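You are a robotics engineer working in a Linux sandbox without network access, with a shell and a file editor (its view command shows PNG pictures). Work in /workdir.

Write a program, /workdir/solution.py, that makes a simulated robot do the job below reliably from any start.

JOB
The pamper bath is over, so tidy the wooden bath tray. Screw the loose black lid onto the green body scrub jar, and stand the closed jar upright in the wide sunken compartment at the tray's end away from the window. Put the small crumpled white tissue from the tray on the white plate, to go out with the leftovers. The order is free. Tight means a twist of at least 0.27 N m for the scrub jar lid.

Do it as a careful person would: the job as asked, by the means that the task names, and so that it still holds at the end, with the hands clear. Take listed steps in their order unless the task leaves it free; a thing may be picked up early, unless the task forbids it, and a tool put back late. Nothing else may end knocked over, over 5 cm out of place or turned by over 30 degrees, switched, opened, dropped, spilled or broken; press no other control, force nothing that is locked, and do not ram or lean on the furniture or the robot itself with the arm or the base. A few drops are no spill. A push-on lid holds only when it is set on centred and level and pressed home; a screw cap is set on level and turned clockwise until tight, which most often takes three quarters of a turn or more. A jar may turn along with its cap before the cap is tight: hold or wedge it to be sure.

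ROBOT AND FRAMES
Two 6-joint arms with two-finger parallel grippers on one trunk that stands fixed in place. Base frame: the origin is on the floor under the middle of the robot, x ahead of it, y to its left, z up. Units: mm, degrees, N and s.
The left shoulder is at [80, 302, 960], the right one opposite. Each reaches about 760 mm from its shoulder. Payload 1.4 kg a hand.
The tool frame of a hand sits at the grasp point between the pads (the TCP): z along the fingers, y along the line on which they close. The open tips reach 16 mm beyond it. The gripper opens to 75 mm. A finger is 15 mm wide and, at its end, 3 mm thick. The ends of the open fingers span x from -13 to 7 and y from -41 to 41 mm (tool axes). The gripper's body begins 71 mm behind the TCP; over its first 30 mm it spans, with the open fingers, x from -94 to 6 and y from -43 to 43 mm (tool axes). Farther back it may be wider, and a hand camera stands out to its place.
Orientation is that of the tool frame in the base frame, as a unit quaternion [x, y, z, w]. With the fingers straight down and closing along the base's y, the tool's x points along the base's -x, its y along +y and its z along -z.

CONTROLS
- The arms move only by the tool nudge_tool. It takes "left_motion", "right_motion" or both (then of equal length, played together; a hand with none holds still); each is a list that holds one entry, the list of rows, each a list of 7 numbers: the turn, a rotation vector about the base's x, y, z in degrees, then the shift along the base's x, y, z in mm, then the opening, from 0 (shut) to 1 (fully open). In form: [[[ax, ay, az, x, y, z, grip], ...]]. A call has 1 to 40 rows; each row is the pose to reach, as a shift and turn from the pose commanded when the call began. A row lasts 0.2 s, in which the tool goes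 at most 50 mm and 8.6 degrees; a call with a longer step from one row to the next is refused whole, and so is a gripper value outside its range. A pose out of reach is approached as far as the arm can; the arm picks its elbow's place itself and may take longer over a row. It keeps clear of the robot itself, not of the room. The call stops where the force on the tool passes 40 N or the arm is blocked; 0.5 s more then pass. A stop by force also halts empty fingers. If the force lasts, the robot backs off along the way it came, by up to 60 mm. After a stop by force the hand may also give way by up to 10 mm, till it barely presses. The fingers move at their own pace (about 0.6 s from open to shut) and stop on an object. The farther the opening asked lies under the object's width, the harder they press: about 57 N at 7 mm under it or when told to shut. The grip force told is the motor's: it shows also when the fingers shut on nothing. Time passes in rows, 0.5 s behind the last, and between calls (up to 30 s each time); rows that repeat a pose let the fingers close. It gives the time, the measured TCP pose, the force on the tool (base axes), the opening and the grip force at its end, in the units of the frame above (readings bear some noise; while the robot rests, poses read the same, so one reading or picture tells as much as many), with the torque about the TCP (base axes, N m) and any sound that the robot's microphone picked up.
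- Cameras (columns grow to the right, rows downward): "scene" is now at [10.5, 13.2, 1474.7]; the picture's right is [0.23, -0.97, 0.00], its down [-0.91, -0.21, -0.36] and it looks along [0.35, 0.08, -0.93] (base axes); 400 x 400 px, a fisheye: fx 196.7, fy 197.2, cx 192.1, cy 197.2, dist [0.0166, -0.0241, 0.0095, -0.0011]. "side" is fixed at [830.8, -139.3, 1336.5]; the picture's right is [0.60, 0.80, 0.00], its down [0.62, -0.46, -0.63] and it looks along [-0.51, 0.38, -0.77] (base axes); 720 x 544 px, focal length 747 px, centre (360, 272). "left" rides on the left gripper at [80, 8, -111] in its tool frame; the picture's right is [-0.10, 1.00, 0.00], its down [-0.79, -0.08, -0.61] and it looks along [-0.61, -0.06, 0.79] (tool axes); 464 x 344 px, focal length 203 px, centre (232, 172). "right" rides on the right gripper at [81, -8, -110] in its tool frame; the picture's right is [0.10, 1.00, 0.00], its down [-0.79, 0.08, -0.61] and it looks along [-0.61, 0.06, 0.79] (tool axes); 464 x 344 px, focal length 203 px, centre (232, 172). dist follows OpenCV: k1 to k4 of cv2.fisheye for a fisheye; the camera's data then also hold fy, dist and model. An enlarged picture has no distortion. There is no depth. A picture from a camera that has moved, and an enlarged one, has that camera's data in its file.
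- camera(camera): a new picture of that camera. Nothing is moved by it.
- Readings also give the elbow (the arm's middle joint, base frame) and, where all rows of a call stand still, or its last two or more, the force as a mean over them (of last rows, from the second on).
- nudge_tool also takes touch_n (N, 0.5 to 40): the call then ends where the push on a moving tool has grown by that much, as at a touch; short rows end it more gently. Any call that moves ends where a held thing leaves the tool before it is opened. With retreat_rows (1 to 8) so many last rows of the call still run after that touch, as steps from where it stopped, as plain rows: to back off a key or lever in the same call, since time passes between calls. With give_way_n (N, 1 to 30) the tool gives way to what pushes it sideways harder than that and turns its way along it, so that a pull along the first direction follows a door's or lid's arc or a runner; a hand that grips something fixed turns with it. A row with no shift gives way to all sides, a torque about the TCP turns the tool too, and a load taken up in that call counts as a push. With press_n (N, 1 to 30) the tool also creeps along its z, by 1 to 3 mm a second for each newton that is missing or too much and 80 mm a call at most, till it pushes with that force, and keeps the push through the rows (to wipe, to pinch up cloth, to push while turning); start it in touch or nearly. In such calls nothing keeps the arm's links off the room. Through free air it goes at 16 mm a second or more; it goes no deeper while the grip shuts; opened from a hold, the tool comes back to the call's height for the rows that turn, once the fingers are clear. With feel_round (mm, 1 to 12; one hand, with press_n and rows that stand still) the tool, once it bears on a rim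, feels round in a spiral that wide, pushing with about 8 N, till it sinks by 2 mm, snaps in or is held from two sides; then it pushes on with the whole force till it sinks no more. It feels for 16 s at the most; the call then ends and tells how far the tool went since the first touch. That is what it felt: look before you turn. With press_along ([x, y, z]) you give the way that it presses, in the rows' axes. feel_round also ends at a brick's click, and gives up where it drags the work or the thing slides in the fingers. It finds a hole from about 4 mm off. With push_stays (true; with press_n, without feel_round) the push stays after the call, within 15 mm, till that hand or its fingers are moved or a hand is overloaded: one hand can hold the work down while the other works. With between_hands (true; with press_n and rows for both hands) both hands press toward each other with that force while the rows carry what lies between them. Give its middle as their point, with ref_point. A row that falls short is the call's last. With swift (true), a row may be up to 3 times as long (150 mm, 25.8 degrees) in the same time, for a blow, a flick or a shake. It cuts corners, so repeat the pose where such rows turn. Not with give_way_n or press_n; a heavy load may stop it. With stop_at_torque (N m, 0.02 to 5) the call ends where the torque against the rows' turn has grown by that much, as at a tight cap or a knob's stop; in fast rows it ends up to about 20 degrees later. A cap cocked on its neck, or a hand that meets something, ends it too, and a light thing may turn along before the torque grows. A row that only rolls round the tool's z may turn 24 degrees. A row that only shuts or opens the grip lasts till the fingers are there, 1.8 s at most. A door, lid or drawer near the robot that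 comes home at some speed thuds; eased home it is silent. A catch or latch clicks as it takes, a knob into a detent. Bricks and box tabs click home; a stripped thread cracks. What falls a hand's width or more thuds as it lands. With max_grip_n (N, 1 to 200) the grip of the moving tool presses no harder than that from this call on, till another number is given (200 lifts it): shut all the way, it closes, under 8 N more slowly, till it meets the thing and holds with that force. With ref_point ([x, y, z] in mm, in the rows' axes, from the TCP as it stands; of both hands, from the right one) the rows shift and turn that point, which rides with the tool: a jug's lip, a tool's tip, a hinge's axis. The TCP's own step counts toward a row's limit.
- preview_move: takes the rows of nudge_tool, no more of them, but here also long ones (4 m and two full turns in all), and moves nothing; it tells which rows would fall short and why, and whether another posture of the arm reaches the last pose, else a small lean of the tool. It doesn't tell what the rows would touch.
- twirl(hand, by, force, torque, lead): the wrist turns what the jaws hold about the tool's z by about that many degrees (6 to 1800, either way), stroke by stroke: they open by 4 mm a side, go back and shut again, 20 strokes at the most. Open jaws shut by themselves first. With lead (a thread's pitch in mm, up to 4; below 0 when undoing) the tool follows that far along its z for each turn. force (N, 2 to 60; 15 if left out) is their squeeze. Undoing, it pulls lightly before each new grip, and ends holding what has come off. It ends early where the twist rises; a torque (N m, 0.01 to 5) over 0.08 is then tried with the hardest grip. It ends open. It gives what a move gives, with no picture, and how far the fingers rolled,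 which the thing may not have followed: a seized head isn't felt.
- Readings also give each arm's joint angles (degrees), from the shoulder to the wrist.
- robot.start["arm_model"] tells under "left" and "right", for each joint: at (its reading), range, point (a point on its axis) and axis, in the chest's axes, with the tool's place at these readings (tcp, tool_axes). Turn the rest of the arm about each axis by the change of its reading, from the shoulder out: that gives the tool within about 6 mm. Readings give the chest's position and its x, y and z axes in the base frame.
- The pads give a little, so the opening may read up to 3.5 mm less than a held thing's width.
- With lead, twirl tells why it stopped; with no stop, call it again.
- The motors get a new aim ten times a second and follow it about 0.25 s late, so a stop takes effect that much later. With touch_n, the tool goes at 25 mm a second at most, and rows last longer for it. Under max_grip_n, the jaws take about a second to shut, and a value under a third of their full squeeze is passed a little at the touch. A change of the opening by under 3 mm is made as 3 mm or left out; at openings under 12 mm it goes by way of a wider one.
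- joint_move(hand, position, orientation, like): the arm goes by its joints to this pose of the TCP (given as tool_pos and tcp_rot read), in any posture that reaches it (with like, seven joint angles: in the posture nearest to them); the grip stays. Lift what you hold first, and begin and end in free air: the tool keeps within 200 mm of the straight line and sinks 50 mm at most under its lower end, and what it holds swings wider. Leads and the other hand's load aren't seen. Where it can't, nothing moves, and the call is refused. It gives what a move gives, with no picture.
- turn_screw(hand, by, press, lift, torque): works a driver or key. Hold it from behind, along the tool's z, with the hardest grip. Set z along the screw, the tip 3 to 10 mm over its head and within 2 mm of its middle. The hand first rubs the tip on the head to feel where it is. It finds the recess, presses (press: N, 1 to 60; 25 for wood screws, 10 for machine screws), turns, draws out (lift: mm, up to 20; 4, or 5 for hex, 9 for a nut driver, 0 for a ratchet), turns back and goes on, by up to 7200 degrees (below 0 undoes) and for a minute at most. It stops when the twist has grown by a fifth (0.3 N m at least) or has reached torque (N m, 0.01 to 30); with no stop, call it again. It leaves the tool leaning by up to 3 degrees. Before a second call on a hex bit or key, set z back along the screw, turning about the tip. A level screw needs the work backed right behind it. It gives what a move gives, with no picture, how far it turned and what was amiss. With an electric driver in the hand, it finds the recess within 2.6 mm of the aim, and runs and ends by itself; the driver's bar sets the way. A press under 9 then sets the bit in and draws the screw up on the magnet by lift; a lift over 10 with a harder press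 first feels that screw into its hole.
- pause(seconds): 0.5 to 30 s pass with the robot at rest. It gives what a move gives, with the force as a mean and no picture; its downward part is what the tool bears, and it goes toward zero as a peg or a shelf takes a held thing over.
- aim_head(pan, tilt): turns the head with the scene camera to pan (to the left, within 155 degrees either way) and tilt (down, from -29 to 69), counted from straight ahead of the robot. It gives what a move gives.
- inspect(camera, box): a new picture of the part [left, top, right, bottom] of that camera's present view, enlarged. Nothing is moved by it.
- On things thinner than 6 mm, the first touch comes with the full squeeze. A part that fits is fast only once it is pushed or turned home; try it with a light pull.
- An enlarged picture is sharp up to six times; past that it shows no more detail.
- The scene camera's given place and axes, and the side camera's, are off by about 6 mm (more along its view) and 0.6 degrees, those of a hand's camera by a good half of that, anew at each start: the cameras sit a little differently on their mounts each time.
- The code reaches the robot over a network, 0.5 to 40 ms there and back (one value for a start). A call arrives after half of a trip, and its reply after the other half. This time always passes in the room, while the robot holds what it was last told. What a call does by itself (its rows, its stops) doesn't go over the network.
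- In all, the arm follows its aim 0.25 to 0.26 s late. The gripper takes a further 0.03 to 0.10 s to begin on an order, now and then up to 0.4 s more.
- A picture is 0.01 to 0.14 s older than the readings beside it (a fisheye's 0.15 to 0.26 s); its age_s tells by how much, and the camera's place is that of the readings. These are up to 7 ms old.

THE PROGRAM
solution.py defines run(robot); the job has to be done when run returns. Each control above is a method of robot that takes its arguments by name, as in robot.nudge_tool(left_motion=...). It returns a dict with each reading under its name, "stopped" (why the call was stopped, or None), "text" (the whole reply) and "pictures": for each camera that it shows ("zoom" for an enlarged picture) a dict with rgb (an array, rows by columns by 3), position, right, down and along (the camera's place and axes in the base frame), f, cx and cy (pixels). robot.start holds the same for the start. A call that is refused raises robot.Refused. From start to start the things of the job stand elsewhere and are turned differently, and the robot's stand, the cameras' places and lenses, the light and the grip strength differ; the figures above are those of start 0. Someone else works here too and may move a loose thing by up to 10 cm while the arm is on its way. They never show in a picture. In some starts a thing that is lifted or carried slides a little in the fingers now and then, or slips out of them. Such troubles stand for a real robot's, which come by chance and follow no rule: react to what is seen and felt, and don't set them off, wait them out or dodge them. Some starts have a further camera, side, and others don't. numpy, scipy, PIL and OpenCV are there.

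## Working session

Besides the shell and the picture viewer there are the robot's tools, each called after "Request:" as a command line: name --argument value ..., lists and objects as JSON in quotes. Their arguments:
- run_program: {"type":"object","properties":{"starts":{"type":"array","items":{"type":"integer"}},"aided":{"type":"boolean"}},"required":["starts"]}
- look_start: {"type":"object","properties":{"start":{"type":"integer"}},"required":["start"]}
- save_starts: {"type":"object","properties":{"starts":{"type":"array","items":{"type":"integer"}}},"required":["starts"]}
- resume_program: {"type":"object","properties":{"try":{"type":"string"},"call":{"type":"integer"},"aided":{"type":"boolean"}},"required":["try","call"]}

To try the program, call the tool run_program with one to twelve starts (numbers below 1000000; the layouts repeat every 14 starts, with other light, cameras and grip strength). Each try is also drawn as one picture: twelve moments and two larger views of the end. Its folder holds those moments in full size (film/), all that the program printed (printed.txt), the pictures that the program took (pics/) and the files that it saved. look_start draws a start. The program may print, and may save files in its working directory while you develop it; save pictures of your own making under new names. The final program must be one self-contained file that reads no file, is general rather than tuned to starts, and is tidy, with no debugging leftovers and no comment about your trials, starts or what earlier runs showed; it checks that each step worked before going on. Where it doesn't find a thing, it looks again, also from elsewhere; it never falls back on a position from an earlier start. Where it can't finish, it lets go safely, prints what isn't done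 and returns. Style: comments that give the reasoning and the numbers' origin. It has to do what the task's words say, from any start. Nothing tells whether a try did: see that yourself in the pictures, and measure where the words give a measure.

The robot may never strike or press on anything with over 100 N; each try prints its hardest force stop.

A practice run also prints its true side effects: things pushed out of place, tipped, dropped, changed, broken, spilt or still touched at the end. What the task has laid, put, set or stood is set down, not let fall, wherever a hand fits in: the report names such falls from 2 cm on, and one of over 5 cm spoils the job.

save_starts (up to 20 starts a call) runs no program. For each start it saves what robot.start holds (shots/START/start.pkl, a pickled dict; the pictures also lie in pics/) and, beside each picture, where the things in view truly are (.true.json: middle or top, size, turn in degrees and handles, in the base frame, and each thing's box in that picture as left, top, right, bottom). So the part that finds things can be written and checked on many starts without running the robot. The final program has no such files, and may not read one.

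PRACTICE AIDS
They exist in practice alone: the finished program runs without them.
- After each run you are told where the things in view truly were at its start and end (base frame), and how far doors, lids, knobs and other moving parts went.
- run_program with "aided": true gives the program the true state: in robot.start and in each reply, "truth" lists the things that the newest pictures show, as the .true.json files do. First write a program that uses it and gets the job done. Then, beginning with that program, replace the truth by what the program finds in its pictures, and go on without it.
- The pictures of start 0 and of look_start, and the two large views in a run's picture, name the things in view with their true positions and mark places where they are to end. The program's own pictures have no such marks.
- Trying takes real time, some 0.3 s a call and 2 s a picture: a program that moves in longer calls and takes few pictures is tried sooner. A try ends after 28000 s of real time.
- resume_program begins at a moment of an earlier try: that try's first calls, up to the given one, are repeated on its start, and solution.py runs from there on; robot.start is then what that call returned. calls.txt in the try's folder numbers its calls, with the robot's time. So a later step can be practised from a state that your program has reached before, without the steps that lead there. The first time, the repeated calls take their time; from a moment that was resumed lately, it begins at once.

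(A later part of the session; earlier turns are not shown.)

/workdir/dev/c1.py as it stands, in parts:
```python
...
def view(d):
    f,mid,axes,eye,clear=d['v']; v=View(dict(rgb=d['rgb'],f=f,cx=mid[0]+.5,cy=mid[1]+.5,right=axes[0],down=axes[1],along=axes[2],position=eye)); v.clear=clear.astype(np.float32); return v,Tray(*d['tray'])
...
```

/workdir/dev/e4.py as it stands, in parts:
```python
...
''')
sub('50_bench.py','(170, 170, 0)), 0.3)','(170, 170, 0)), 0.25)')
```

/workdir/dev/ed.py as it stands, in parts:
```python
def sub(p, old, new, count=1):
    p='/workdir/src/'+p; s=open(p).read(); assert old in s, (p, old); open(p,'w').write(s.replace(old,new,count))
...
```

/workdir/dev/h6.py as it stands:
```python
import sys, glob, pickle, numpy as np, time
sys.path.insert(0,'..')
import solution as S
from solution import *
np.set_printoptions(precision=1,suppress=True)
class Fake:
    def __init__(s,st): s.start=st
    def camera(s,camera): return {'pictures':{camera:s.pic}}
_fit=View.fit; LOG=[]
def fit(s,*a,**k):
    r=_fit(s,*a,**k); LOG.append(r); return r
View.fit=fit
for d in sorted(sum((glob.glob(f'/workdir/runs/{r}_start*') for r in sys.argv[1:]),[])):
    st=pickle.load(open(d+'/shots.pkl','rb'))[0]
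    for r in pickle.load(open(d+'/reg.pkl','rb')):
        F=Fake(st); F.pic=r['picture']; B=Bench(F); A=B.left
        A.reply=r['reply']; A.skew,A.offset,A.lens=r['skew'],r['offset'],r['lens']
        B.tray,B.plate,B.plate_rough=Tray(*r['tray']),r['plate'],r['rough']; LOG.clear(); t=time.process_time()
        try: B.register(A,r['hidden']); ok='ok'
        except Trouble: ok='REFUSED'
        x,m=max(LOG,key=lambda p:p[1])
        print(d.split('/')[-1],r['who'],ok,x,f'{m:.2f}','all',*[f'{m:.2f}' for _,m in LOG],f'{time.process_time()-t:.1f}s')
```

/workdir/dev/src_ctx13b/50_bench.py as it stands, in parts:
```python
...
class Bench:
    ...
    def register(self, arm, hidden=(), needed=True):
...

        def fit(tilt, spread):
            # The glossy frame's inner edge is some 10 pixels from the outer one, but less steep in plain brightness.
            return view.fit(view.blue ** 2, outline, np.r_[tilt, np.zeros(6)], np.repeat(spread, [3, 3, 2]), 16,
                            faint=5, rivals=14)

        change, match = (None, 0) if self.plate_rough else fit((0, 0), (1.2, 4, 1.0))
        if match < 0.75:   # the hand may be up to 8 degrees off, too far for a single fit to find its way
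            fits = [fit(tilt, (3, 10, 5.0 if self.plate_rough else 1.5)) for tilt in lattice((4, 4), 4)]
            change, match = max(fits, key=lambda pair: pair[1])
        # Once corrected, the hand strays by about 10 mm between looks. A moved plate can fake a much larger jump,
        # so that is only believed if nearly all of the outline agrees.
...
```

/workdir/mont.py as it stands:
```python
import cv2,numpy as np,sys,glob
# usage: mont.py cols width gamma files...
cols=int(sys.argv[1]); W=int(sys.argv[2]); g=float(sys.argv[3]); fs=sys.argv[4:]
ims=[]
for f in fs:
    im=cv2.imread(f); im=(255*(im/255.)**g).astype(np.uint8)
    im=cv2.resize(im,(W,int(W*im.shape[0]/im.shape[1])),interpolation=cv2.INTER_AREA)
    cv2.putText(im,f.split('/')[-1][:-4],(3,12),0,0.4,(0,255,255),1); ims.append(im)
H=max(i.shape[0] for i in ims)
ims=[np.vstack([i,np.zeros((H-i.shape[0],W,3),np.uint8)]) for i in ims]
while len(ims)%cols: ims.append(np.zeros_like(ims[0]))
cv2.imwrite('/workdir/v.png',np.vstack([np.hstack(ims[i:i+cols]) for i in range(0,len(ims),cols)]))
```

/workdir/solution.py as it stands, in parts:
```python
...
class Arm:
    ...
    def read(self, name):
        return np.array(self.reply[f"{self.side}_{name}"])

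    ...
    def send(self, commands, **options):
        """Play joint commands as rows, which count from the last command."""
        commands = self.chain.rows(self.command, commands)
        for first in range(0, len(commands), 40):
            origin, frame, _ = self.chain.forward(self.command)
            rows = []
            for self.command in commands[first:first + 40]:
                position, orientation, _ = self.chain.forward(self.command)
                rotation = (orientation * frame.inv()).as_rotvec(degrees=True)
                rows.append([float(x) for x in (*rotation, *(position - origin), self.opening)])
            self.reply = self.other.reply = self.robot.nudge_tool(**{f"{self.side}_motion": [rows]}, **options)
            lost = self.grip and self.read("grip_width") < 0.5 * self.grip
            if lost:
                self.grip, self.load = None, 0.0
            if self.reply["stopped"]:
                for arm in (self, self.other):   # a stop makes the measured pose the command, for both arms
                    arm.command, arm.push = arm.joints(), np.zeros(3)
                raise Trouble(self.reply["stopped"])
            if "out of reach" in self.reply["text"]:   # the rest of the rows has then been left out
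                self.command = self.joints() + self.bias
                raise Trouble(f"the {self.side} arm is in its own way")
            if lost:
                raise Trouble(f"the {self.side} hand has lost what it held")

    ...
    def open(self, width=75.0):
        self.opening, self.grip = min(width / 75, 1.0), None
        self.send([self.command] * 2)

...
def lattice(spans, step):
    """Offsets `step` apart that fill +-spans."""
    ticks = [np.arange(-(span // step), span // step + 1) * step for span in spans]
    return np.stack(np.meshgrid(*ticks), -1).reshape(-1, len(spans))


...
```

```bash
cd /workdir/dev; python3 - <<'E'
from ed import *
sub('50_bench.py', '''        def fit(tilt, spread):
            # The glossy frame's inner edge is some 10 pixels from the outer one, but less steep in plain brightness.
            return view.fit(view.blue ** 2, outline, np.r_[tilt, np.zeros(6)], np.repeat(spread, [3, 3, 2]), 16,
                            faint=5, rivals=14)

        change, match = (None, 0) if self.plate_rough else fit((0, 0), (1.2, 4, 1.0))
        if match < 0.75:   # the hand may be up to 8 degrees off, too far for a single fit to find its way
            fits = [fit(tilt, (3, 10, 5.0 if self.plate_rough else 1.5)) for tilt in lattice((4, 4), 4)]
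            change, match = max(fits, key=lambda pair: pair[1])
''', '''        def fit(guess, spread):
            # The glossy frame's inner edge is some 10 pixels from the outer one, but less steep in plain brightness.
            return view.fit(view.blue ** 2, outline, guess, np.repeat(spread, [3, 3, 2]), 16, faint=5, rivals=14)

        def best_fit(guess, pivot):
            # Each of these fits begins with the hand tilted another way about the pivot.
            fits = [fit(guess + np.r_[tilt, np.cross(np.radians(tilt), tcp - pivot), 0, 0],
                        (3, 10, 5.0 if self.plate_rough else 1.5)) for tilt in lattice((4, 4, 0), 4)]
            return max(fits, key=lambda pair: pair[1])

        change, match = (None, 0) if self.plate_rough else fit(np.zeros(8), (1.2, 4, 1.0))
        if match < 0.75:   # the hand may be up to 8 degrees off, too far for a single fit to find its way
            change, match = best_fit(np.zeros(8), tcp)
        if self.plate_rough:   # a tilt about the plate hardly changes the picture, so a fit can stick along that way
            change, match = best_fit(change, self.plate)
''')
E
cd ..; ./build; awk 'length>120' solution.py; cd dev; python3 h6.py 105 | cut -c1-120; cd ..; cp solution.py dev/solution_ctx13c.py; rm -rf dev/src_ctx13c; cp -r src dev/src_ctx13c
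```

```text
1725 solution.py
105_start7048 overlook ok [ -4.6  -2.4   1.6 -28.3 -14.9   4.4   4.7   3.5] 0.90 all 0.43 0.43 0.47 0.83 0.63 0.47 0.83 
105_start7048 look_for_jar REFUSED [ -0.8  -5.1   1.7 -22.2  -2.7  -2.5   1.5   0. ] 0.87 all 0.66 0.87 0.87 0.87 0.87 0
105_start7048 overlook ok [ -4.6  -2.4   1.6 -28.1 -14.5   4.6   5.2   3.3] 0.91 all 0.39 0.38 0.37 0.83 0.63 0.39 0.83 
105_start7048 look_for_jar REFUSED [ -0.7  -5.5   2.1 -24.9  -4.   -2.    1.4   0.3] 0.85 all 0.65 0.85 0.85 0.85 0.85 0
105_start7048 overlook ok [ -4.6  -2.5   1.7 -28.1 -13.9   4.4   5.5   3.4] 0.93 all 0.41 0.43 0.45 0.84 0.84 0.43 0.93 
105_start7048 look_for_jar ok [ 0.2 -0.9 -0.2 -0.4  0.1  1.2  0.3 -0. ] 0.90 all 0.90 0.0s
```

Request:
run_program --starts '[7048,7049,7050,7051,7052,7053]' --aided false

```text
start 7048: the program ran to its end; ended at 284 s after 154 calls; force stops 0; side effects: none; picture: runs/106_start7048/film.png
truly, at the start (base frame, mm): body scrub jar middle [486.0, 141.0, 629.0], turned 140.0 degrees; bath tray's end compartment top [438.0, 28.0, 570.0], turned -45.0 degrees; crumpled tissue middle [665.0, 365.0, 604.0], turned -15.0 degrees; snack plate middle [643.0, 203.0, 598.0], turned -45.0 degrees; orange slice middle [722.0, 334.0, 733.0], turned -51.0 degrees; wine glass middle [732.0, 345.0, 697.0], turned -45.0 degrees; lime slice middle [733.0, 346.0, 721.0], turned -50.0 degrees; crumpled wrapper middle [631.0, 328.0, 599.0], turned -35.0 degrees; scrub jar lid middle [552.0, 71.0, 595.0], turned -45.0 degrees; orange slice middle [743.0, 355.0, 722.0], turned -44.0 degrees; chocolate bar middle [691.0, 235.0, 604.0], turned -56.0 degrees; cheese slice middle [677.0, 165.0, 606.0], turned -33.0 degrees; cheese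 slice middle [675.0, 166.0, 602.0], turned -38.0 degrees; bath tray middle [660.0, 251.0, 580.0], turned -45.0 degrees
truly, at the end (base frame, mm): body scrub jar middle [442.0, 27.0, 611.0], turned 47.0 degrees; bath tray's end compartment top [438.0, 28.0, 570.0], turned -45.0 degrees; crumpled tissue middle [625.0, 203.0, 609.0], turned -10.0 degrees; snack plate middle [643.0, 203.0, 598.0], turned -45.0 degrees; scrub jar lid middle [442.0, 27.0, 648.0], turned -43.0 degrees
truly, parts that move: wire book rest turns from 0 (shut) to 35 (open) degrees: -0 at the start, -0 to -0 on the way, -0 at the end
The lid is tight: the turning hand reads 0.63 N m, the holding hand 0.38.
Done: closing the scrub jar and standing it in the end compartment.
Done: putting the tissue on the plate.

start 7049: the program ran to its end; ended at 268 s after 149 calls; force stops 0; side effects: none; picture: runs/106_start7049/film.png
truly, at the start (base frame, mm): body scrub jar middle [402.0, 207.0, 629.0], turned -143.0 degrees; bath tray's end compartment top [368.0, 99.0, 570.0], turned -45.0 degrees; crumpled tissue middle [594.0, 436.0, 604.0], turned -15.0 degrees; snack plate middle [573.0, 273.0, 598.0], turned -45.0 degrees; scrub jar lid middle [481.0, 141.0, 595.0], turned -45.0 degrees; crumpled wrapper middle [560.0, 399.0, 599.0], turned -35.0 degrees; orange slice middle [651.0, 404.0, 733.0], turned -52.0 degrees; wine glass middle [662.0, 416.0, 697.0], turned -45.0 degrees; lime slice middle [662.0, 416.0, 721.0], turned -50.0 degrees; cheese slice middle [606.0, 235.0, 606.0], turned -33.0 degrees; cheese slice middle [605.0, 236.0, 602.0], turned -38.0 degrees; chocolate bar middle [621.0, 306.0, 604.0], turned -56.0 degrees; bath tray middle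 [590.0, 321.0, 580.0], turned -45.0 degrees
truly, at the end (base frame, mm): body scrub jar middle [375.0, 93.0, 611.0], turned 126.0 degrees; bath tray's end compartment top [368.0, 99.0, 570.0], turned -45.0 degrees; crumpled tissue middle [557.0, 289.0, 609.0], turned 0.0 degrees; snack plate middle [573.0, 273.0, 598.0], turned -45.0 degrees; crumpled wrapper middle [560.0, 399.0, 599.0], turned -35.0 degrees; orange slice middle [651.0, 404.0, 733.0], turned -52.0 degrees; wine glass middle [662.0, 416.0, 697.0], turned -45.0 degrees; lime slice middle [662.0, 416.0, 721.0], turned -50.0 degrees; scrub jar lid middle [375.0, 93.0, 647.0], turned -41.0 degrees
truly, parts that move: wire book rest turns from 0 (shut) to 35 (open) degrees: -0 at the start, -0 to -0 on the way, -0 at the end
The lid is tight: the turning hand reads 0.88 N m, the holding hand 0.66.
Done: closing the scrub jar and standing it in the end compartment.
Done: putting the tissue on the plate.

start 7050: the program ran to its end; ended at 345 s after 186 calls; force stops 0; side effects: none; picture: runs/106_start7050/film.png
truly, at the start (base frame, mm): body scrub jar middle [456.0, 177.0, 629.0], turned 50.0 degrees; bath tray's end compartment top [403.0, 64.0, 570.0], turned -45.0 degrees; crumpled tissue middle [629.0, 400.0, 604.0], turned -15.0 degrees; snack plate middle [608.0, 238.0, 598.0], turned -45.0 degrees; scrub jar lid middle [516.0, 106.0, 595.0], turned -45.0 degrees; orange slice middle [687.0, 369.0, 733.0], turned -52.0 degrees; crumpled wrapper middle [595.0, 363.0, 599.0], turned -35.0 degrees; wine glass middle [697.0, 380.0, 697.0], turned -45.0 degrees; lime slice middle [698.0, 381.0, 721.0], turned -50.0 degrees; orange slice middle [708.0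, 390.0, 722.0], turned -44.0 degrees
truly, at the end (base frame, mm): body scrub jar middle [407.0, 64.0, 611.0], turned -41.0 degrees; bath tray's end compartment top [403.0, 64.0, 570.0], turned -45.0 degrees; crumpled tissue middle [587.0, 246.0, 607.0], turned 23.0 degrees; snack plate middle [608.0, 238.0, 598.0], turned -45.0 degrees; scrub jar lid middle [407.0, 64.0, 648.0], turned -43.0 degrees
truly, parts that move: wire book rest turns from 0 (shut) to 35 (open) degrees: -0 at the start, -0 to -0 on the way, -0 at the end
Trouble: stopped in row 9 (left hand): the held thing left the tool; the commanded pose is now the measured one.
The lid is tight: the turning hand reads 0.60 N m, the holding hand 0.46.
Done: closing the scrub jar and standing it in the end compartment.
Trouble: stopped in row 10 (left hand): the held thing left the tool; the commanded pose is now the measured one.
Done: putting the tissue on the plate.

start 7051: the program ran to its end; ended at 271 s after 151 calls; force stops 0; side effects: none; picture: runs/106_start7051/film.png
truly, at the start (base frame, mm): body scrub jar middle [399.0, 200.0, 629.0], turned 70.0 degrees; bath tray's end compartment top [368.0, 99.0, 570.0], turned -45.0 degrees; crumpled tissue middle [594.0, 436.0, 604.0], turned -15.0 degrees; snack plate middle [573.0, 273.0, 598.0], turned -45.0 degrees; scrub jar lid middle [481.0, 142.0, 595.0], turned -45.0 degrees; crumpled wrapper middle [560.0, 399.0, 599.0], turned -35.0 degrees; orange slice middle [651.0, 405.0, 733.0], turned -51.0 degrees; wine glass middle [662.0, 416.0, 697.0], turned -45.0 degrees; lime slice middle [662.0, 417.0, 721.0], turned -50.0 degrees; orange slice middle [672.0, 426.0, 722.0], turned -44.0 degrees; chocolate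 bar middle [621.0, 306.0, 604.0], turned -56.0 degrees; bath tray middle [590.0, 321.0, 580.0], turned -45.0 degrees; cheese slice middle [606.0, 235.0, 606.0], turned -33.0 degrees; cheese slice middle [605.0, 236.0, 602.0], turned -38.0 degrees
truly, at the end (base frame, mm): body scrub jar middle [361.0, 108.0, 611.0], turned -24.0 degrees; bath tray's end compartment top [368.0, 99.0, 570.0], turned -45.0 degrees; crumpled tissue middle [557.0, 286.0, 609.0], turned -2.0 degrees; snack plate middle [573.0, 273.0, 598.0], turned -45.0 degrees; crumpled wrapper middle [560.0, 399.0, 599.0], turned -35.0 degrees; orange slice middle [651.0, 405.0, 733.0], turned -51.0 degrees; wine glass middle [662.0, 416.0, 697.0], turned -45.0 degrees; lime slice middle [662.0, 417.0, 721.0], turned -50.0 degrees; orange slice middle [672.0, 426.0, 722.0], turned -44.0 degrees
truly, parts that move: wire book rest turns from 0 (shut) to 35 (open) degrees: -0 at the start, -0 to -0 on the way, -0 at the end
The lid is tight: the turning hand reads 0.64 N m, the holding hand 0.44.
Done: closing the scrub jar and standing it in the end compartment.
Done: putting the tissue on the plate.

start 7052: the program ran to its end; ended at 269 s after 144 calls; force stops 0; side effects: none; picture: runs/106_start7052/film.png
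truly, at the start (base frame, mm): body scrub jar middle [468.0, 123.0, 629.0], turned -49.0 degrees; bath tray's end compartment top [438.0, 28.0, 570.0], turned -45.0 degrees; crumpled tissue middle [665.0, 365.0, 604.0], turned -15.0 degrees; snack plate middle [643.0, 203.0, 598.0], turned -45.0 degrees; orange slice middle [722.0, 334.0, 733.0], turned -51.0 degrees; wine glass middle [732.0, 345.0, 697.0], turned -45.0 degrees; lime slice middle [733.0, 346.0, 721.0], turned -50.0 degrees; crumpled wrapper middle [631.0, 328.0, 599.0], turned -35.0 degrees; scrub jar lid middle [552.0, 71.0, 595.0], turned -45.0 degrees; orange slice middle [743.0, 355.0, 722.0], turned -44.0 degrees; chocolate bar middle [691.0, 235.0, 604.0], turned -56.0 degrees; cheese slice middle [677.0, 165.0, 606.0], turned -33.0 degrees; cheese slice middle [675.0, 166.0, 602.0], turned -38.0 degrees; bath tray middle [660.0, 251.0, 580.0], turned -45.0 degrees
truly, at the end (base frame, mm): body scrub jar middle [441.0, 25.0, 611.0], turned -142.0 degrees; bath tray's end compartment top [438.0, 28.0, 570.0], turned -45.0 degrees; crumpled tissue middle [632.0, 213.0, 609.0], turned -6.0 degrees; snack plate middle [643.0, 202.0, 598.0], turned -45.0 degrees; scrub jar lid middle [441.0, 25.0, 648.0], turned -43.0 degrees
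truly, parts that move: wire book rest turns from 0 (shut) to 35 (open) degrees: -0 at the start, -0 to -0 on the way, -0 at the end
The lid is tight: the turning hand reads 0.61 N m, the holding hand 0.43.
Done: closing the scrub jar and standing it in the end compartment.
Done: putting the tissue on the plate.

start 7053: the program ran to its end; ended at 255 s after 142 calls; force stops 0; side effects: none; picture: runs/106_start7053/film.png
truly, at the start (base frame, mm): body scrub jar middle [417.0, 174.0, 629.0], turned 61.0 degrees; bath tray's end compartment top [403.0, 64.0, 570.0], turned -45.0 degrees; crumpled tissue middle [629.0, 400.0, 604.0], turned -15.0 degrees; snack plate middle [608.0, 238.0, 598.0], turned -45.0 degrees; scrub jar lid middle [516.0, 106.0, 595.0], turned -45.0 degrees; cheese slice middle [642.0, 200.0, 606.0], turned -33.0 degrees; cheese slice middle [640.0, 201.0, 602.0], turned -38.0 degrees; orange slice middle [687.0, 369.0, 733.0], turned -52.0 degrees; crumpled wrapper middle [595.0, 363.0, 599.0], turned -35.0 degrees
truly, at the end (base frame, mm): body scrub jar middle [407.0, 62.0, 611.0], turned -40.0 degrees; bath tray's end compartment top [403.0, 64.0, 570.0], turned -45.0 degrees; crumpled tissue middle [593.0, 251.0, 609.0], turned -6.0 degrees; snack plate middle [608.0, 237.0, 598.0], turned -45.0 degrees; scrub jar lid middle [407.0, 62.0, 647.0], turned -42.0 degrees
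truly, parts that move: wire book rest turns from 0 (shut) to 35 (open) degrees: -0 at the start, -0 to -0 on the way, -0 at the end
The lid is tight: the turning hand reads 0.61 N m, the holding hand 0.44.
Done: closing the scrub jar and standing it in the end compartment.
Done: putting the tissue on the plate.
```

```bash
cd /workdir; cmp solution.py dev/solution_ctx13c.py && echo same; sed -n '15,30p;145,186p' runs/106_start7050/calls.txt | tr '\n' ';' | sed 's/ s /:/g; s/nudge_tool/n/g'; echo; python3 mont.py 4 330 0.8 $(ls runs/106_start7050/pics/*.png | tail -12)
```

```text
same
15 22.1:n;16 22.2:inspect;17 23.8:n;18 25.9:n;19 27.3:n;20 28.7:n;21 30.7:n;22 30.7:inspect;23 33.1:n;24 36.7:n;25 38.2:n;26 42.8:n;27 43.9:aim_head;28 43.9:inspect;29 50.1:n;30 50.1:camera;145 261.9:n;146 262.0:camera;147 262.0:inspect;148 265.8:n;149 265.8:camera;150 266.2:inspect;151 268.8:n;152 272.0:n;153 274.1:n;154 276.7:n;155 279.6:n;156 282.9:n;157 285.1:n;158 289.1:n;159 290.1:aim_head;160 290.1:inspect;161 296.0:n;162 296.0:camera;163 299.5:n;164 299.5:camera;165 303.3:n;166 303.4:camera;167 303.5:inspect;168 307.7:n;169 307.7:camera;170 308.1:inspect;171 310.9:n;172 312.4:n;173 315.6:n;174 318.0:n;175 320.7:n;176 324.1:n;177 327.2:n;178 327.3:camera;179 329.2:n;180 332.1:n;181 333.2:n;182 336.4:n;183 338.8:n;184 341.5:n;185 341.6:camera;186 345.4:n;
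```

View /workdir/v.png

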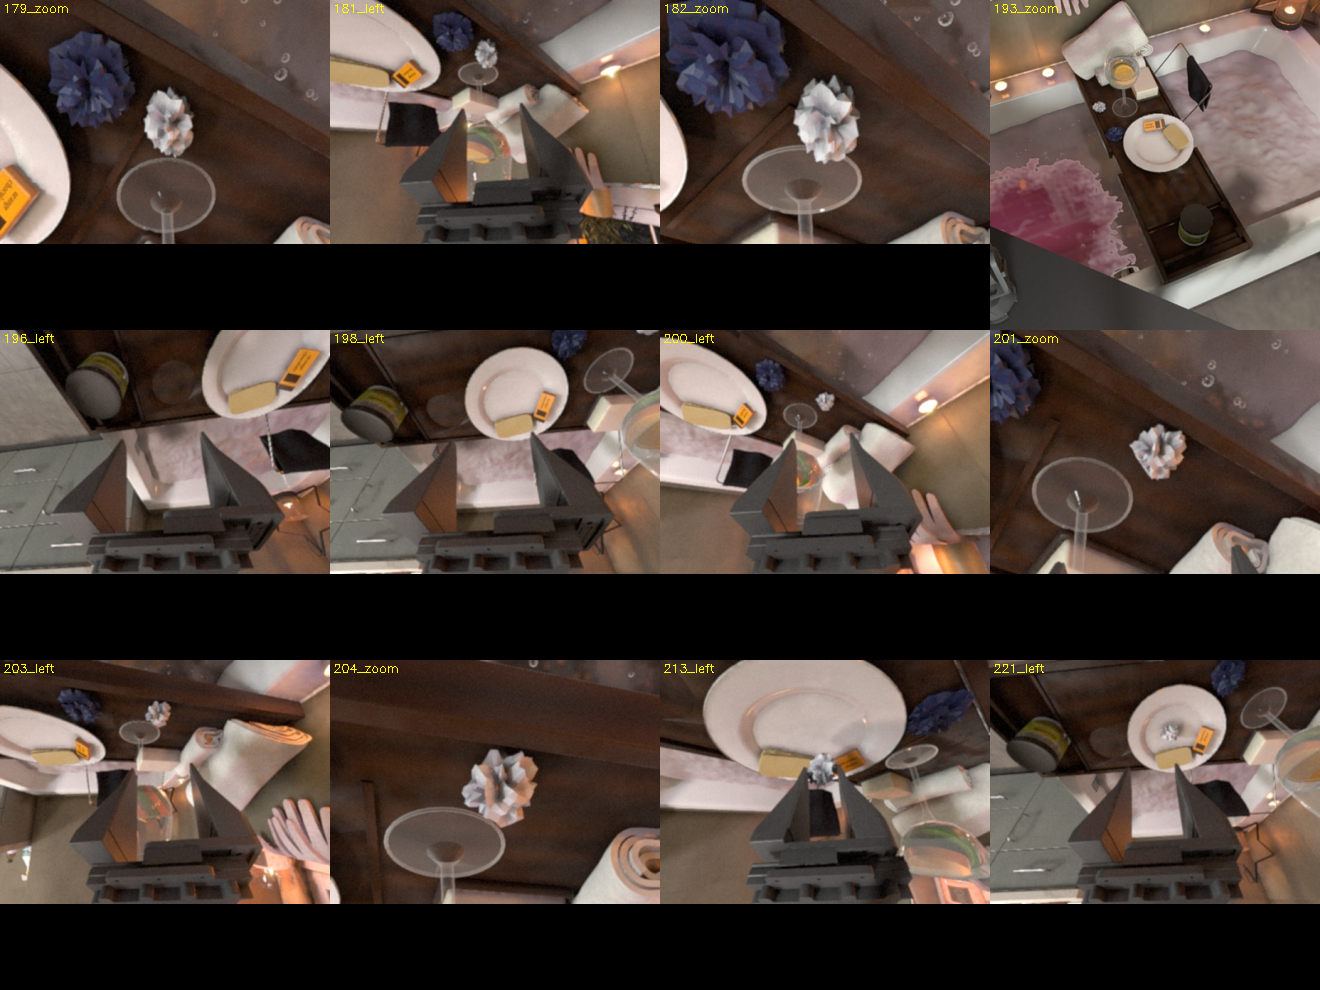

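Request:
run_program --starts '[7054,7055,7056,7057,7058,7059,7060,7061,7062]' --aided false

```text
start 7054: the program ran to its end; ended at 253 s after 141 calls; force stops 0; side effects: none; picture: runs/107_start7054/film.png
truly, at the start (base frame, mm): body scrub jar middle [438.0, 153.0, 629.0], turned -137.0 degrees; bath tray's end compartment top [403.0, 64.0, 570.0], turned -45.0 degrees; crumpled tissue middle [629.0, 400.0, 604.0], turned -15.0 degrees; snack plate middle [608.0, 238.0, 598.0], turned -45.0 degrees; crumpled wrapper middle [595.0, 363.0, 599.0], turned -35.0 degrees; orange slice middle [687.0, 369.0, 733.0], turned -52.0 degrees; wine glass middle [697.0, 380.0, 697.0], turned -45.0 degrees; lime slice middle [698.0, 381.0, 721.0], turned -50.0 degrees; orange slice middle [708.0, 390.0, 722.0], turned -44.0 degrees; bath tray middle [625.0, 286.0, 580.0], turned -45.0 degrees; scrub jar lid middle [516.0, 106.0, 595.0], turned -45.0 degrees; chocolate bar middle [656.0, 270.0, 604.0], turned -56.0 degrees; cheese slice middle [642.0, 200.0, 606.0], turned -33.0 degrees; cheese slice middle [640.0, 201.0, 602.0], turned -38.0 degrees
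truly, at the end (base frame, mm): body scrub jar middle [406.0, 65.0, 611.0], turned 131.0 degrees; bath tray's end compartment top [403.0, 64.0, 570.0], turned -45.0 degrees; crumpled tissue middle [601.0, 238.0, 609.0], turned -8.0 degrees; snack plate middle [608.0, 238.0, 598.0], turned -45.0 degrees; scrub jar lid middle [406.0, 65.0, 648.0], turned -44.0 degrees
truly, parts that move: wire book rest turns from 0 (shut) to 35 (open) degrees: -0 at the start, -0 to -0 on the way, -0 at the end
The lid is tight: the turning hand reads 0.61 N m, the holding hand 0.41.
Done: closing the scrub jar and standing it in the end compartment.
Done: putting the tissue on the plate.

start 7055: the program ran to its end; ended at 255 s after 142 calls; force stops 0; side effects: none; picture: runs/107_start7055/film.png
truly, at the start (base frame, mm): body scrub jar middle [391.0, 204.0, 629.0], turned 22.0 degrees; bath tray's end compartment top [368.0, 99.0, 570.0], turned -45.0 degrees; crumpled tissue middle [594.0, 436.0, 604.0], turned -15.0 degrees; snack plate middle [573.0, 273.0, 598.0], turned -45.0 degrees; scrub jar lid middle [481.0, 141.0, 595.0], turned -45.0 degrees; crumpled wrapper middle [560.0, 399.0, 599.0], turned -35.0 degrees; orange slice middle [651.0, 404.0, 733.0], turned -52.0 degrees; cheese slice middle [606.0, 235.0, 606.0], turned -33.0 degrees; cheese slice middle [605.0, 236.0, 602.0], turned -38.0 degrees; chocolate bar middle [621.0, 306.0, 604.0], turned -56.0 degrees; bath tray middle [590.0, 321.0, 580.0], turned -45.0 degrees; wine glass middle [662.0, 416.0, 697.0], turned -45.0 degrees; lime slice middle [662.0, 416.0, 721.0], turned -50.0 degrees; orange slice middle [672.0, 426.0, 722.0], turned -44.0 degrees
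truly, at the end (base frame, mm): body scrub jar middle [372.0, 98.0, 611.0], turned -77.0 degrees; bath tray's end compartment top [368.0, 99.0, 570.0], turned -45.0 degrees; crumpled tissue middle [554.0, 288.0, 609.0], turned -2.0 degrees; snack plate middle [573.0, 273.0, 598.0], turned -45.0 degrees; crumpled wrapper middle [560.0, 399.0, 599.0], turned -35.0 degrees; orange slice middle [651.0, 404.0, 735.0], turned -52.0 degrees; wine glass middle [662.0, 416.0, 697.0], turned -45.0 degrees; lime slice middle [662.0, 416.0, 721.0], turned -50.0 degrees; orange slice middle [672.0, 426.0, 722.0], turned -44.0 degrees; scrub jar lid middle [372.0, 98.0, 648.0], turned -43.0 degrees
truly, parts that move: wire book rest turns from 0 (shut) to 35 (open) degrees: -0 at the start, -0 to -0 on the way, -0 at the end
The lid is tight: the turning hand reads 0.61 N m, the holding hand 0.43.
Done: closing the scrub jar and standing it in the end compartment.
Done: putting the tissue on the plate.

start 7056: the program ran to its end; ended at 265 s after 151 calls; force stops 0; side effects: none; picture: runs/107_start7056/film.png
truly, at the start (base frame, mm): body scrub jar middle [399.0, 214.0, 629.0], turned -152.0 degrees; bath tray's end compartment top [368.0, 99.0, 570.0], turned -45.0 degrees; crumpled tissue middle [594.0, 436.0, 604.0], turned -15.0 degrees; snack plate middle [573.0, 273.0, 598.0], turned -45.0 degrees; crumpled wrapper middle [560.0, 399.0, 599.0], turned -35.0 degrees; orange slice middle [651.0, 405.0, 733.0], turned -51.0 degrees; wine glass middle [662.0, 416.0, 697.0], turned -45.0 degrees; lime slice middle [662.0, 417.0, 721.0], turned -50.0 degrees; orange slice middle [672.0, 426.0, 722.0], turned -44.0 degrees; bath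 tray middle [590.0, 321.0, 580.0], turned -45.0 degrees; chocolate bar middle [621.0, 306.0, 604.0], turned -56.0 degrees; scrub jar lid middle [481.0, 142.0, 595.0], turned -45.0 degrees; cheese slice middle [606.0, 235.0, 606.0], turned -33.0 degrees; cheese slice middle [605.0, 236.0, 602.0], turned -38.0 degrees
truly, at the end (base frame, mm): body scrub jar middle [372.0, 94.0, 611.0], turned 120.0 degrees; bath tray's end compartment top [368.0, 99.0, 570.0], turned -45.0 degrees; crumpled tissue middle [554.0, 278.0, 609.0], turned 2.0 degrees; snack plate middle [573.0, 273.0, 598.0], turned -45.0 degrees; crumpled wrapper middle [560.0, 399.0, 599.0], turned -35.0 degrees; orange slice middle [651.0, 405.0, 733.0], turned -51.0 degrees; scrub jar lid middle [372.0, 94.0, 647.0], turned -43.0 degrees; wine glass middle [662.0, 416.0, 697.0], turned -45.0 degrees
truly, parts that move: wire book rest turns from 0 (shut) to 35 (open) degrees: -0 at the start, -0 to -0 on the way, -0 at the end
The lid is tight: the turning hand reads 0.68 N m, the holding hand 0.50.
Done: closing the scrub jar and standing it in the end compartment.
Done: putting the tissue on the plate.

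start 7057: the program ran to its end; ended at 264 s after 147 calls; force stops 0; side effects: none; picture: runs/107_start7057/film.png
truly, at the start (base frame, mm): body scrub jar middle [399.0, 194.0, 629.0], turned -128.0 degrees; bath tray's end compartment top [368.0, 99.0, 570.0], turned -45.0 degrees; crumpled tissue middle [594.0, 436.0, 604.0], turned -15.0 degrees; snack plate middle [573.0, 273.0, 598.0], turned -45.0 degrees; orange slice middle [651.0, 405.0, 733.0], turned -51.0 degrees; crumpled wrapper middle [560.0, 399.0, 599.0], turned -35.0 degrees; scrub jar lid middle [481.0, 142.0, 595.0], turned -45.0 degrees; wine glass middle [662.0, 416.0, 697.0], turned -45.0 degrees; lime slice middle [662.0, 417.0, 721.0], turned -50.0 degrees; orange slice middle [672.0, 426.0, 722.0], turned -44.0 degrees; chocolate bar middle [621.0, 306.0, 604.0], turned -56.0 degrees; bath tray middle [590.0, 321.0, 580.0], turned -45.0 degrees; cheese slice middle [606.0, 235.0, 606.0], turned -33.0 degrees; cheese slice middle [605.0, 236.0, 602.0], turned -38.0 degrees
truly, at the end (base frame, mm): body scrub jar middle [371.0, 99.0, 611.0], turned 142.0 degrees; bath tray's end compartment top [368.0, 99.0, 570.0], turned -45.0 degrees; crumpled tissue middle [559.0, 283.0, 609.0], turned -4.0 degrees; snack plate middle [573.0, 273.0, 598.0], turned -45.0 degrees; crumpled wrapper middle [560.0, 399.0, 599.0], turned -35.0 degrees; orange slice middle [651.0, 405.0, 733.0], turned -51.0 degrees; wine glass middle [662.0, 416.0, 697.0], turned -45.0 degrees; lime slice middle [662.0, 417.0, 721.0], turned -50.0 degrees; orange slice middle [672.0, 426.0, 722.0], turned -44.0 degrees; scrub jar lid middle [371.0, 99.0, 647.0], turned -44.0 degrees
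truly, parts that move: wire book rest turns from 0 (shut) to 35 (open) degrees: -0 at the start, -0 to -0 on the way, -0 at the end
The lid is tight: the turning hand reads 0.66 N m, the holding hand 0.48.
Done: closing the scrub jar and standing it in the end compartment.
Done: putting the tissue on the plate.

start 7058: the program ran to its end; ended at 255 s after 142 calls; force stops 0; side effects: none; picture: runs/107_start7058/film.png
truly, at the start (base frame, mm): body scrub jar middle [387.0, 204.0, 629.0], turned 30.0 degrees; bath tray's end compartment top [368.0, 99.0, 570.0], turned -45.0 degrees; crumpled tissue middle [594.0, 436.0, 604.0], turned -15.0 degrees; snack plate middle [573.0, 273.0, 598.0], turned -45.0 degrees; crumpled wrapper middle [560.0, 399.0, 599.0], turned -35.0 degrees; orange slice middle [651.0, 404.0, 733.0], turned -52.0 degrees; wine glass middle [662.0, 416.0, 697.0], turned -45.0 degrees; lime slice middle [662.0, 416.0, 721.0], turned -50.0 degrees; orange slice middle [672.0, 426.0, 722.0], turned -44.0 degrees; scrub jar lid middle [481.0, 141.0, 595.0], turned -45.0 degrees; chocolate bar middle [621.0, 306.0, 604.0], turned -56.0 degrees; bath tray middle [590.0, 321.0, 580.0], turned -45.0 degrees; cheese slice middle [606.0, 235.0, 606.0], turned -33.0 degrees; cheese slice middle [605.0, 236.0, 602.0], turned -38.0 degrees
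truly, at the end (base frame, mm): body scrub jar middle [374.0, 98.0, 611.0], turned -63.0 degrees; bath tray's end compartment top [368.0, 99.0, 570.0], turned -45.0 degrees; crumpled tissue middle [549.0, 280.0, 609.0], turned 14.0 degrees; snack plate middle [573.0, 273.0, 598.0], turned -45.0 degrees; crumpled wrapper middle [560.0, 399.0, 599.0], turned -35.0 degrees; orange slice middle [651.0, 404.0, 733.0], turned -52.0 degrees; wine glass middle [662.0, 416.0, 697.0], turned -45.0 degrees; lime slice middle [662.0, 416.0, 721.0], turned -50.0 degrees; scrub jar lid middle [374.0, 98.0, 648.0], turned -44.0 degrees
truly, parts that move: wire book rest turns from 0 (shut) to 35 (open) degrees: -0 at the start, -0 to -0 on the way, -0 at the end
The lid is tight: the turning hand reads 0.61 N m, the holding hand 0.42.
Done: closing the scrub jar and standing it in the end compartment.
Done: putting the tissue on the plate.

start 7059: the program ran to its end; ended at 252 s after 143 calls; force stops 0; side effects: none; picture: runs/107_start7059/film.png
truly, at the start (base frame, mm): body scrub jar middle [448.0, 166.0, 629.0], turned -51.0 degrees; bath tray's end compartment top [403.0, 64.0, 570.0], turned -45.0 degrees; crumpled tissue middle [629.0, 400.0, 604.0], turned -15.0 degrees; snack plate middle [608.0, 238.0, 598.0], turned -45.0 degrees; orange slice middle [686.0, 369.0, 733.0], turned -51.0 degrees; wine glass middle [697.0, 381.0, 697.0], turned -45.0 degrees; lime slice middle [698.0, 381.0, 721.0], turned -50.0 degrees; crumpled wrapper middle [595.0, 364.0, 599.0], turned -35.0 degrees; orange slice middle [708.0, 390.0, 722.0], turned -44.0 degrees; scrub jar lid middle [516.0, 106.0, 595.0], turned -45.0 degrees; chocolate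 bar middle [656.0, 271.0, 604.0], turned -56.0 degrees; bath tray middle [625.0, 286.0, 580.0], turned -45.0 degrees; cheese slice middle [642.0, 200.0, 606.0], turned -33.0 degrees; cheese slice middle [640.0, 201.0, 602.0], turned -38.0 degrees
truly, at the end (base frame, mm): body scrub jar middle [407.0, 62.0, 611.0], turned -147.0 degrees; bath tray's end compartment top [403.0, 64.0, 570.0], turned -45.0 degrees; crumpled tissue middle [594.0, 245.0, 609.0], turned -6.0 degrees; snack plate middle [608.0, 238.0, 598.0], turned -45.0 degrees; scrub jar lid middle [407.0, 62.0, 648.0], turned -46.0 degrees
truly, parts that move: wire book rest turns from 0 (shut) to 35 (open) degrees: -0 at the start, -0 to -0 on the way, -0 at the end
The lid is tight: the turning hand reads 0.61 N m, the holding hand 0.42.
Done: closing the scrub jar and standing it in the end compartment.
Done: putting the tissue on the plate.

start 7060: the program ran to its end; ended at 261 s after 146 calls; force stops 0; side effects: none; picture: runs/107_start7060/film.png
truly, at the start (base frame, mm): body scrub jar middle [424.0, 167.0, 629.0], turned -65.0 degrees; bath tray's end compartment top [403.0, 64.0, 570.0], turned -45.0 degrees; crumpled tissue middle [629.0, 400.0, 604.0], turned -15.0 degrees; snack plate middle [608.0, 238.0, 598.0], turned -45.0 degrees; scrub jar lid middle [516.0, 106.0, 595.0], turned -45.0 degrees; orange slice middle [686.0, 369.0, 733.0], turned -51.0 degrees; wine glass middle [697.0, 381.0, 697.0], turned -45.0 degrees; lime slice middle [698.0, 381.0, 721.0], turned -50.0 degrees; crumpled wrapper middle [595.0, 364.0, 599.0], turned -35.0 degrees; orange slice middle [708.0, 390.0, 722.0], turned -44.0 degrees; chocolate bar middle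 [656.0, 271.0, 604.0], turned -56.0 degrees; bath tray middle [625.0, 286.0, 580.0], turned -45.0 degrees; cheese slice middle [642.0, 200.0, 606.0], turned -33.0 degrees; cheese slice middle [640.0, 201.0, 602.0], turned -38.0 degrees
truly, at the end (base frame, mm): body scrub jar middle [406.0, 64.0, 611.0], turned -156.0 degrees; bath tray's end compartment top [403.0, 64.0, 570.0], turned -45.0 degrees; crumpled tissue middle [595.0, 244.0, 609.0], turned -16.0 degrees; snack plate middle [608.0, 238.0, 598.0], turned -45.0 degrees; scrub jar lid middle [406.0, 64.0, 647.0], turned -44.0 degrees
truly, parts that move: wire book rest turns from 0 (shut) to 35 (open) degrees: -0 at the start, -0 to -0 on the way, -0 at the end
The lid is tight: the turning hand reads 0.75 N m, the holding hand 0.50.
Done: closing the scrub jar and standing it in the end compartment.
Done: putting the tissue on the plate.

start 7061: the program ran to its end; ended at 270 s after 151 calls; force stops 0; side effects: none; picture: runs/107_start7061/film.png
truly, at the start (base frame, mm): body scrub jar middle [466.0, 151.0, 629.0], turned 169.0 degrees; bath tray's end compartment top [438.0, 28.0, 570.0], turned -45.0 degrees; crumpled tissue middle [665.0, 365.0, 604.0], turned -15.0 degrees; snack plate middle [643.0, 203.0, 598.0], turned -45.0 degrees; scrub jar lid middle [552.0, 71.0, 595.0], turned -45.0 degrees; orange slice middle [722.0, 334.0, 733.0], turned -51.0 degrees; crumpled wrapper middle [631.0, 328.0, 599.0], turned -35.0 degrees; wine glass middle [732.0, 345.0, 697.0], turned -45.0 degrees; lime slice middle [733.0, 346.0, 721.0], turned -50.0 degrees; orange slice middle [743.0, 355.0, 722.0], turned -44.0 degrees
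truly, at the end (base frame, mm): body scrub jar middle [439.0, 30.0, 611.0], turned 74.0 degrees; bath tray's end compartment top [438.0, 28.0, 570.0], turned -45.0 degrees; crumpled tissue middle [629.0, 206.0, 609.0], turned -16.0 degrees; snack plate middle [643.0, 203.0, 598.0], turned -45.0 degrees; scrub jar lid middle [439.0, 30.0, 648.0], turned -42.0 degrees
truly, parts that move: wire book rest turns from 0 (shut) to 35 (open) degrees: -0 at the start, -0 to -0 on the way, -0 at the end
The lid is tight: the turning hand reads 0.65 N m, the holding hand 0.43.
Done: closing the scrub jar and standing it in the end compartment.
Done: putting the tissue on the plate.

start 7062: the program ran to its end; ended at 267 s after 149 calls; force stops 0; side effects: none; picture: runs/107_start7062/film.png
truly, at the start (base frame, mm): body scrub jar middle [486.0, 141.0, 629.0], turned 140.0 degrees; bath tray's end compartment top [438.0, 28.0, 570.0], turned -45.0 degrees; crumpled tissue middle [665.0, 365.0, 604.0], turned -15.0 degrees; snack plate middle [643.0, 202.0, 598.0], turned -45.0 degrees; scrub jar lid middle [552.0, 71.0, 595.0], turned -45.0 degrees; crumpled wrapper middle [631.0, 328.0, 599.0], turned -35.0 degrees; orange slice middle [722.0, 334.0, 733.0], turned -52.0 degrees; cheese slice middle [677.0, 165.0, 606.0], turned -33.0 degrees; cheese slice middle [675.0, 165.0, 602.0], turned -38.0 degrees; wine glass middle [733.0, 345.0, 697.0], turned -45.0 degrees; lime slice middle [733.0, 346.0, 721.0], turned -50.0 degrees; chocolate bar middle [691.0, 235.0, 604.0], turned -56.0 degrees; bath tray middle [660.0, 250.0, 580.0], turned -45.0 degrees; orange slice middle [743.0, 355.0, 722.0], turned -44.0 degrees
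truly, at the end (base frame, mm): body scrub jar middle [442.0, 26.0, 611.0], turned 46.0 degrees; bath tray's end compartment top [438.0, 28.0, 570.0], turned -45.0 degrees; crumpled tissue middle [635.0, 204.0, 609.0], turned -27.0 degrees; snack plate middle [644.0, 202.0, 598.0], turned -45.0 degrees; scrub jar lid middle [442.0, 26.0, 647.0], turned -44.0 degrees
truly, parts that move: wire book rest turns from 0 (shut) to 35 (open) degrees: -0 at the start, -0 to -0 on the way, -0 at the end
The lid is tight: the turning hand reads 0.81 N m, the holding hand 0.62.
Done: closing the scrub jar and standing it in the end compartment.
Done: putting the tissue on the plate.
```

```bash
cd /workdir && cmp solution.py dev/solution_ctx13c.py && echo same && python3 -c "import ast;ast.parse(open('solution.py').read());print('parses')" && wc -l solution.py && grep -nE "truth|open\(|pickle|imwrite|\.save\(" solution.py | head
```

```text
same
parses
1725 solution.py
313:    def open(self, width=75.0):
321:        self.open(width)
1532:        self.right.open()
1676:        left.open(left.read("grip_width") + 16)
```

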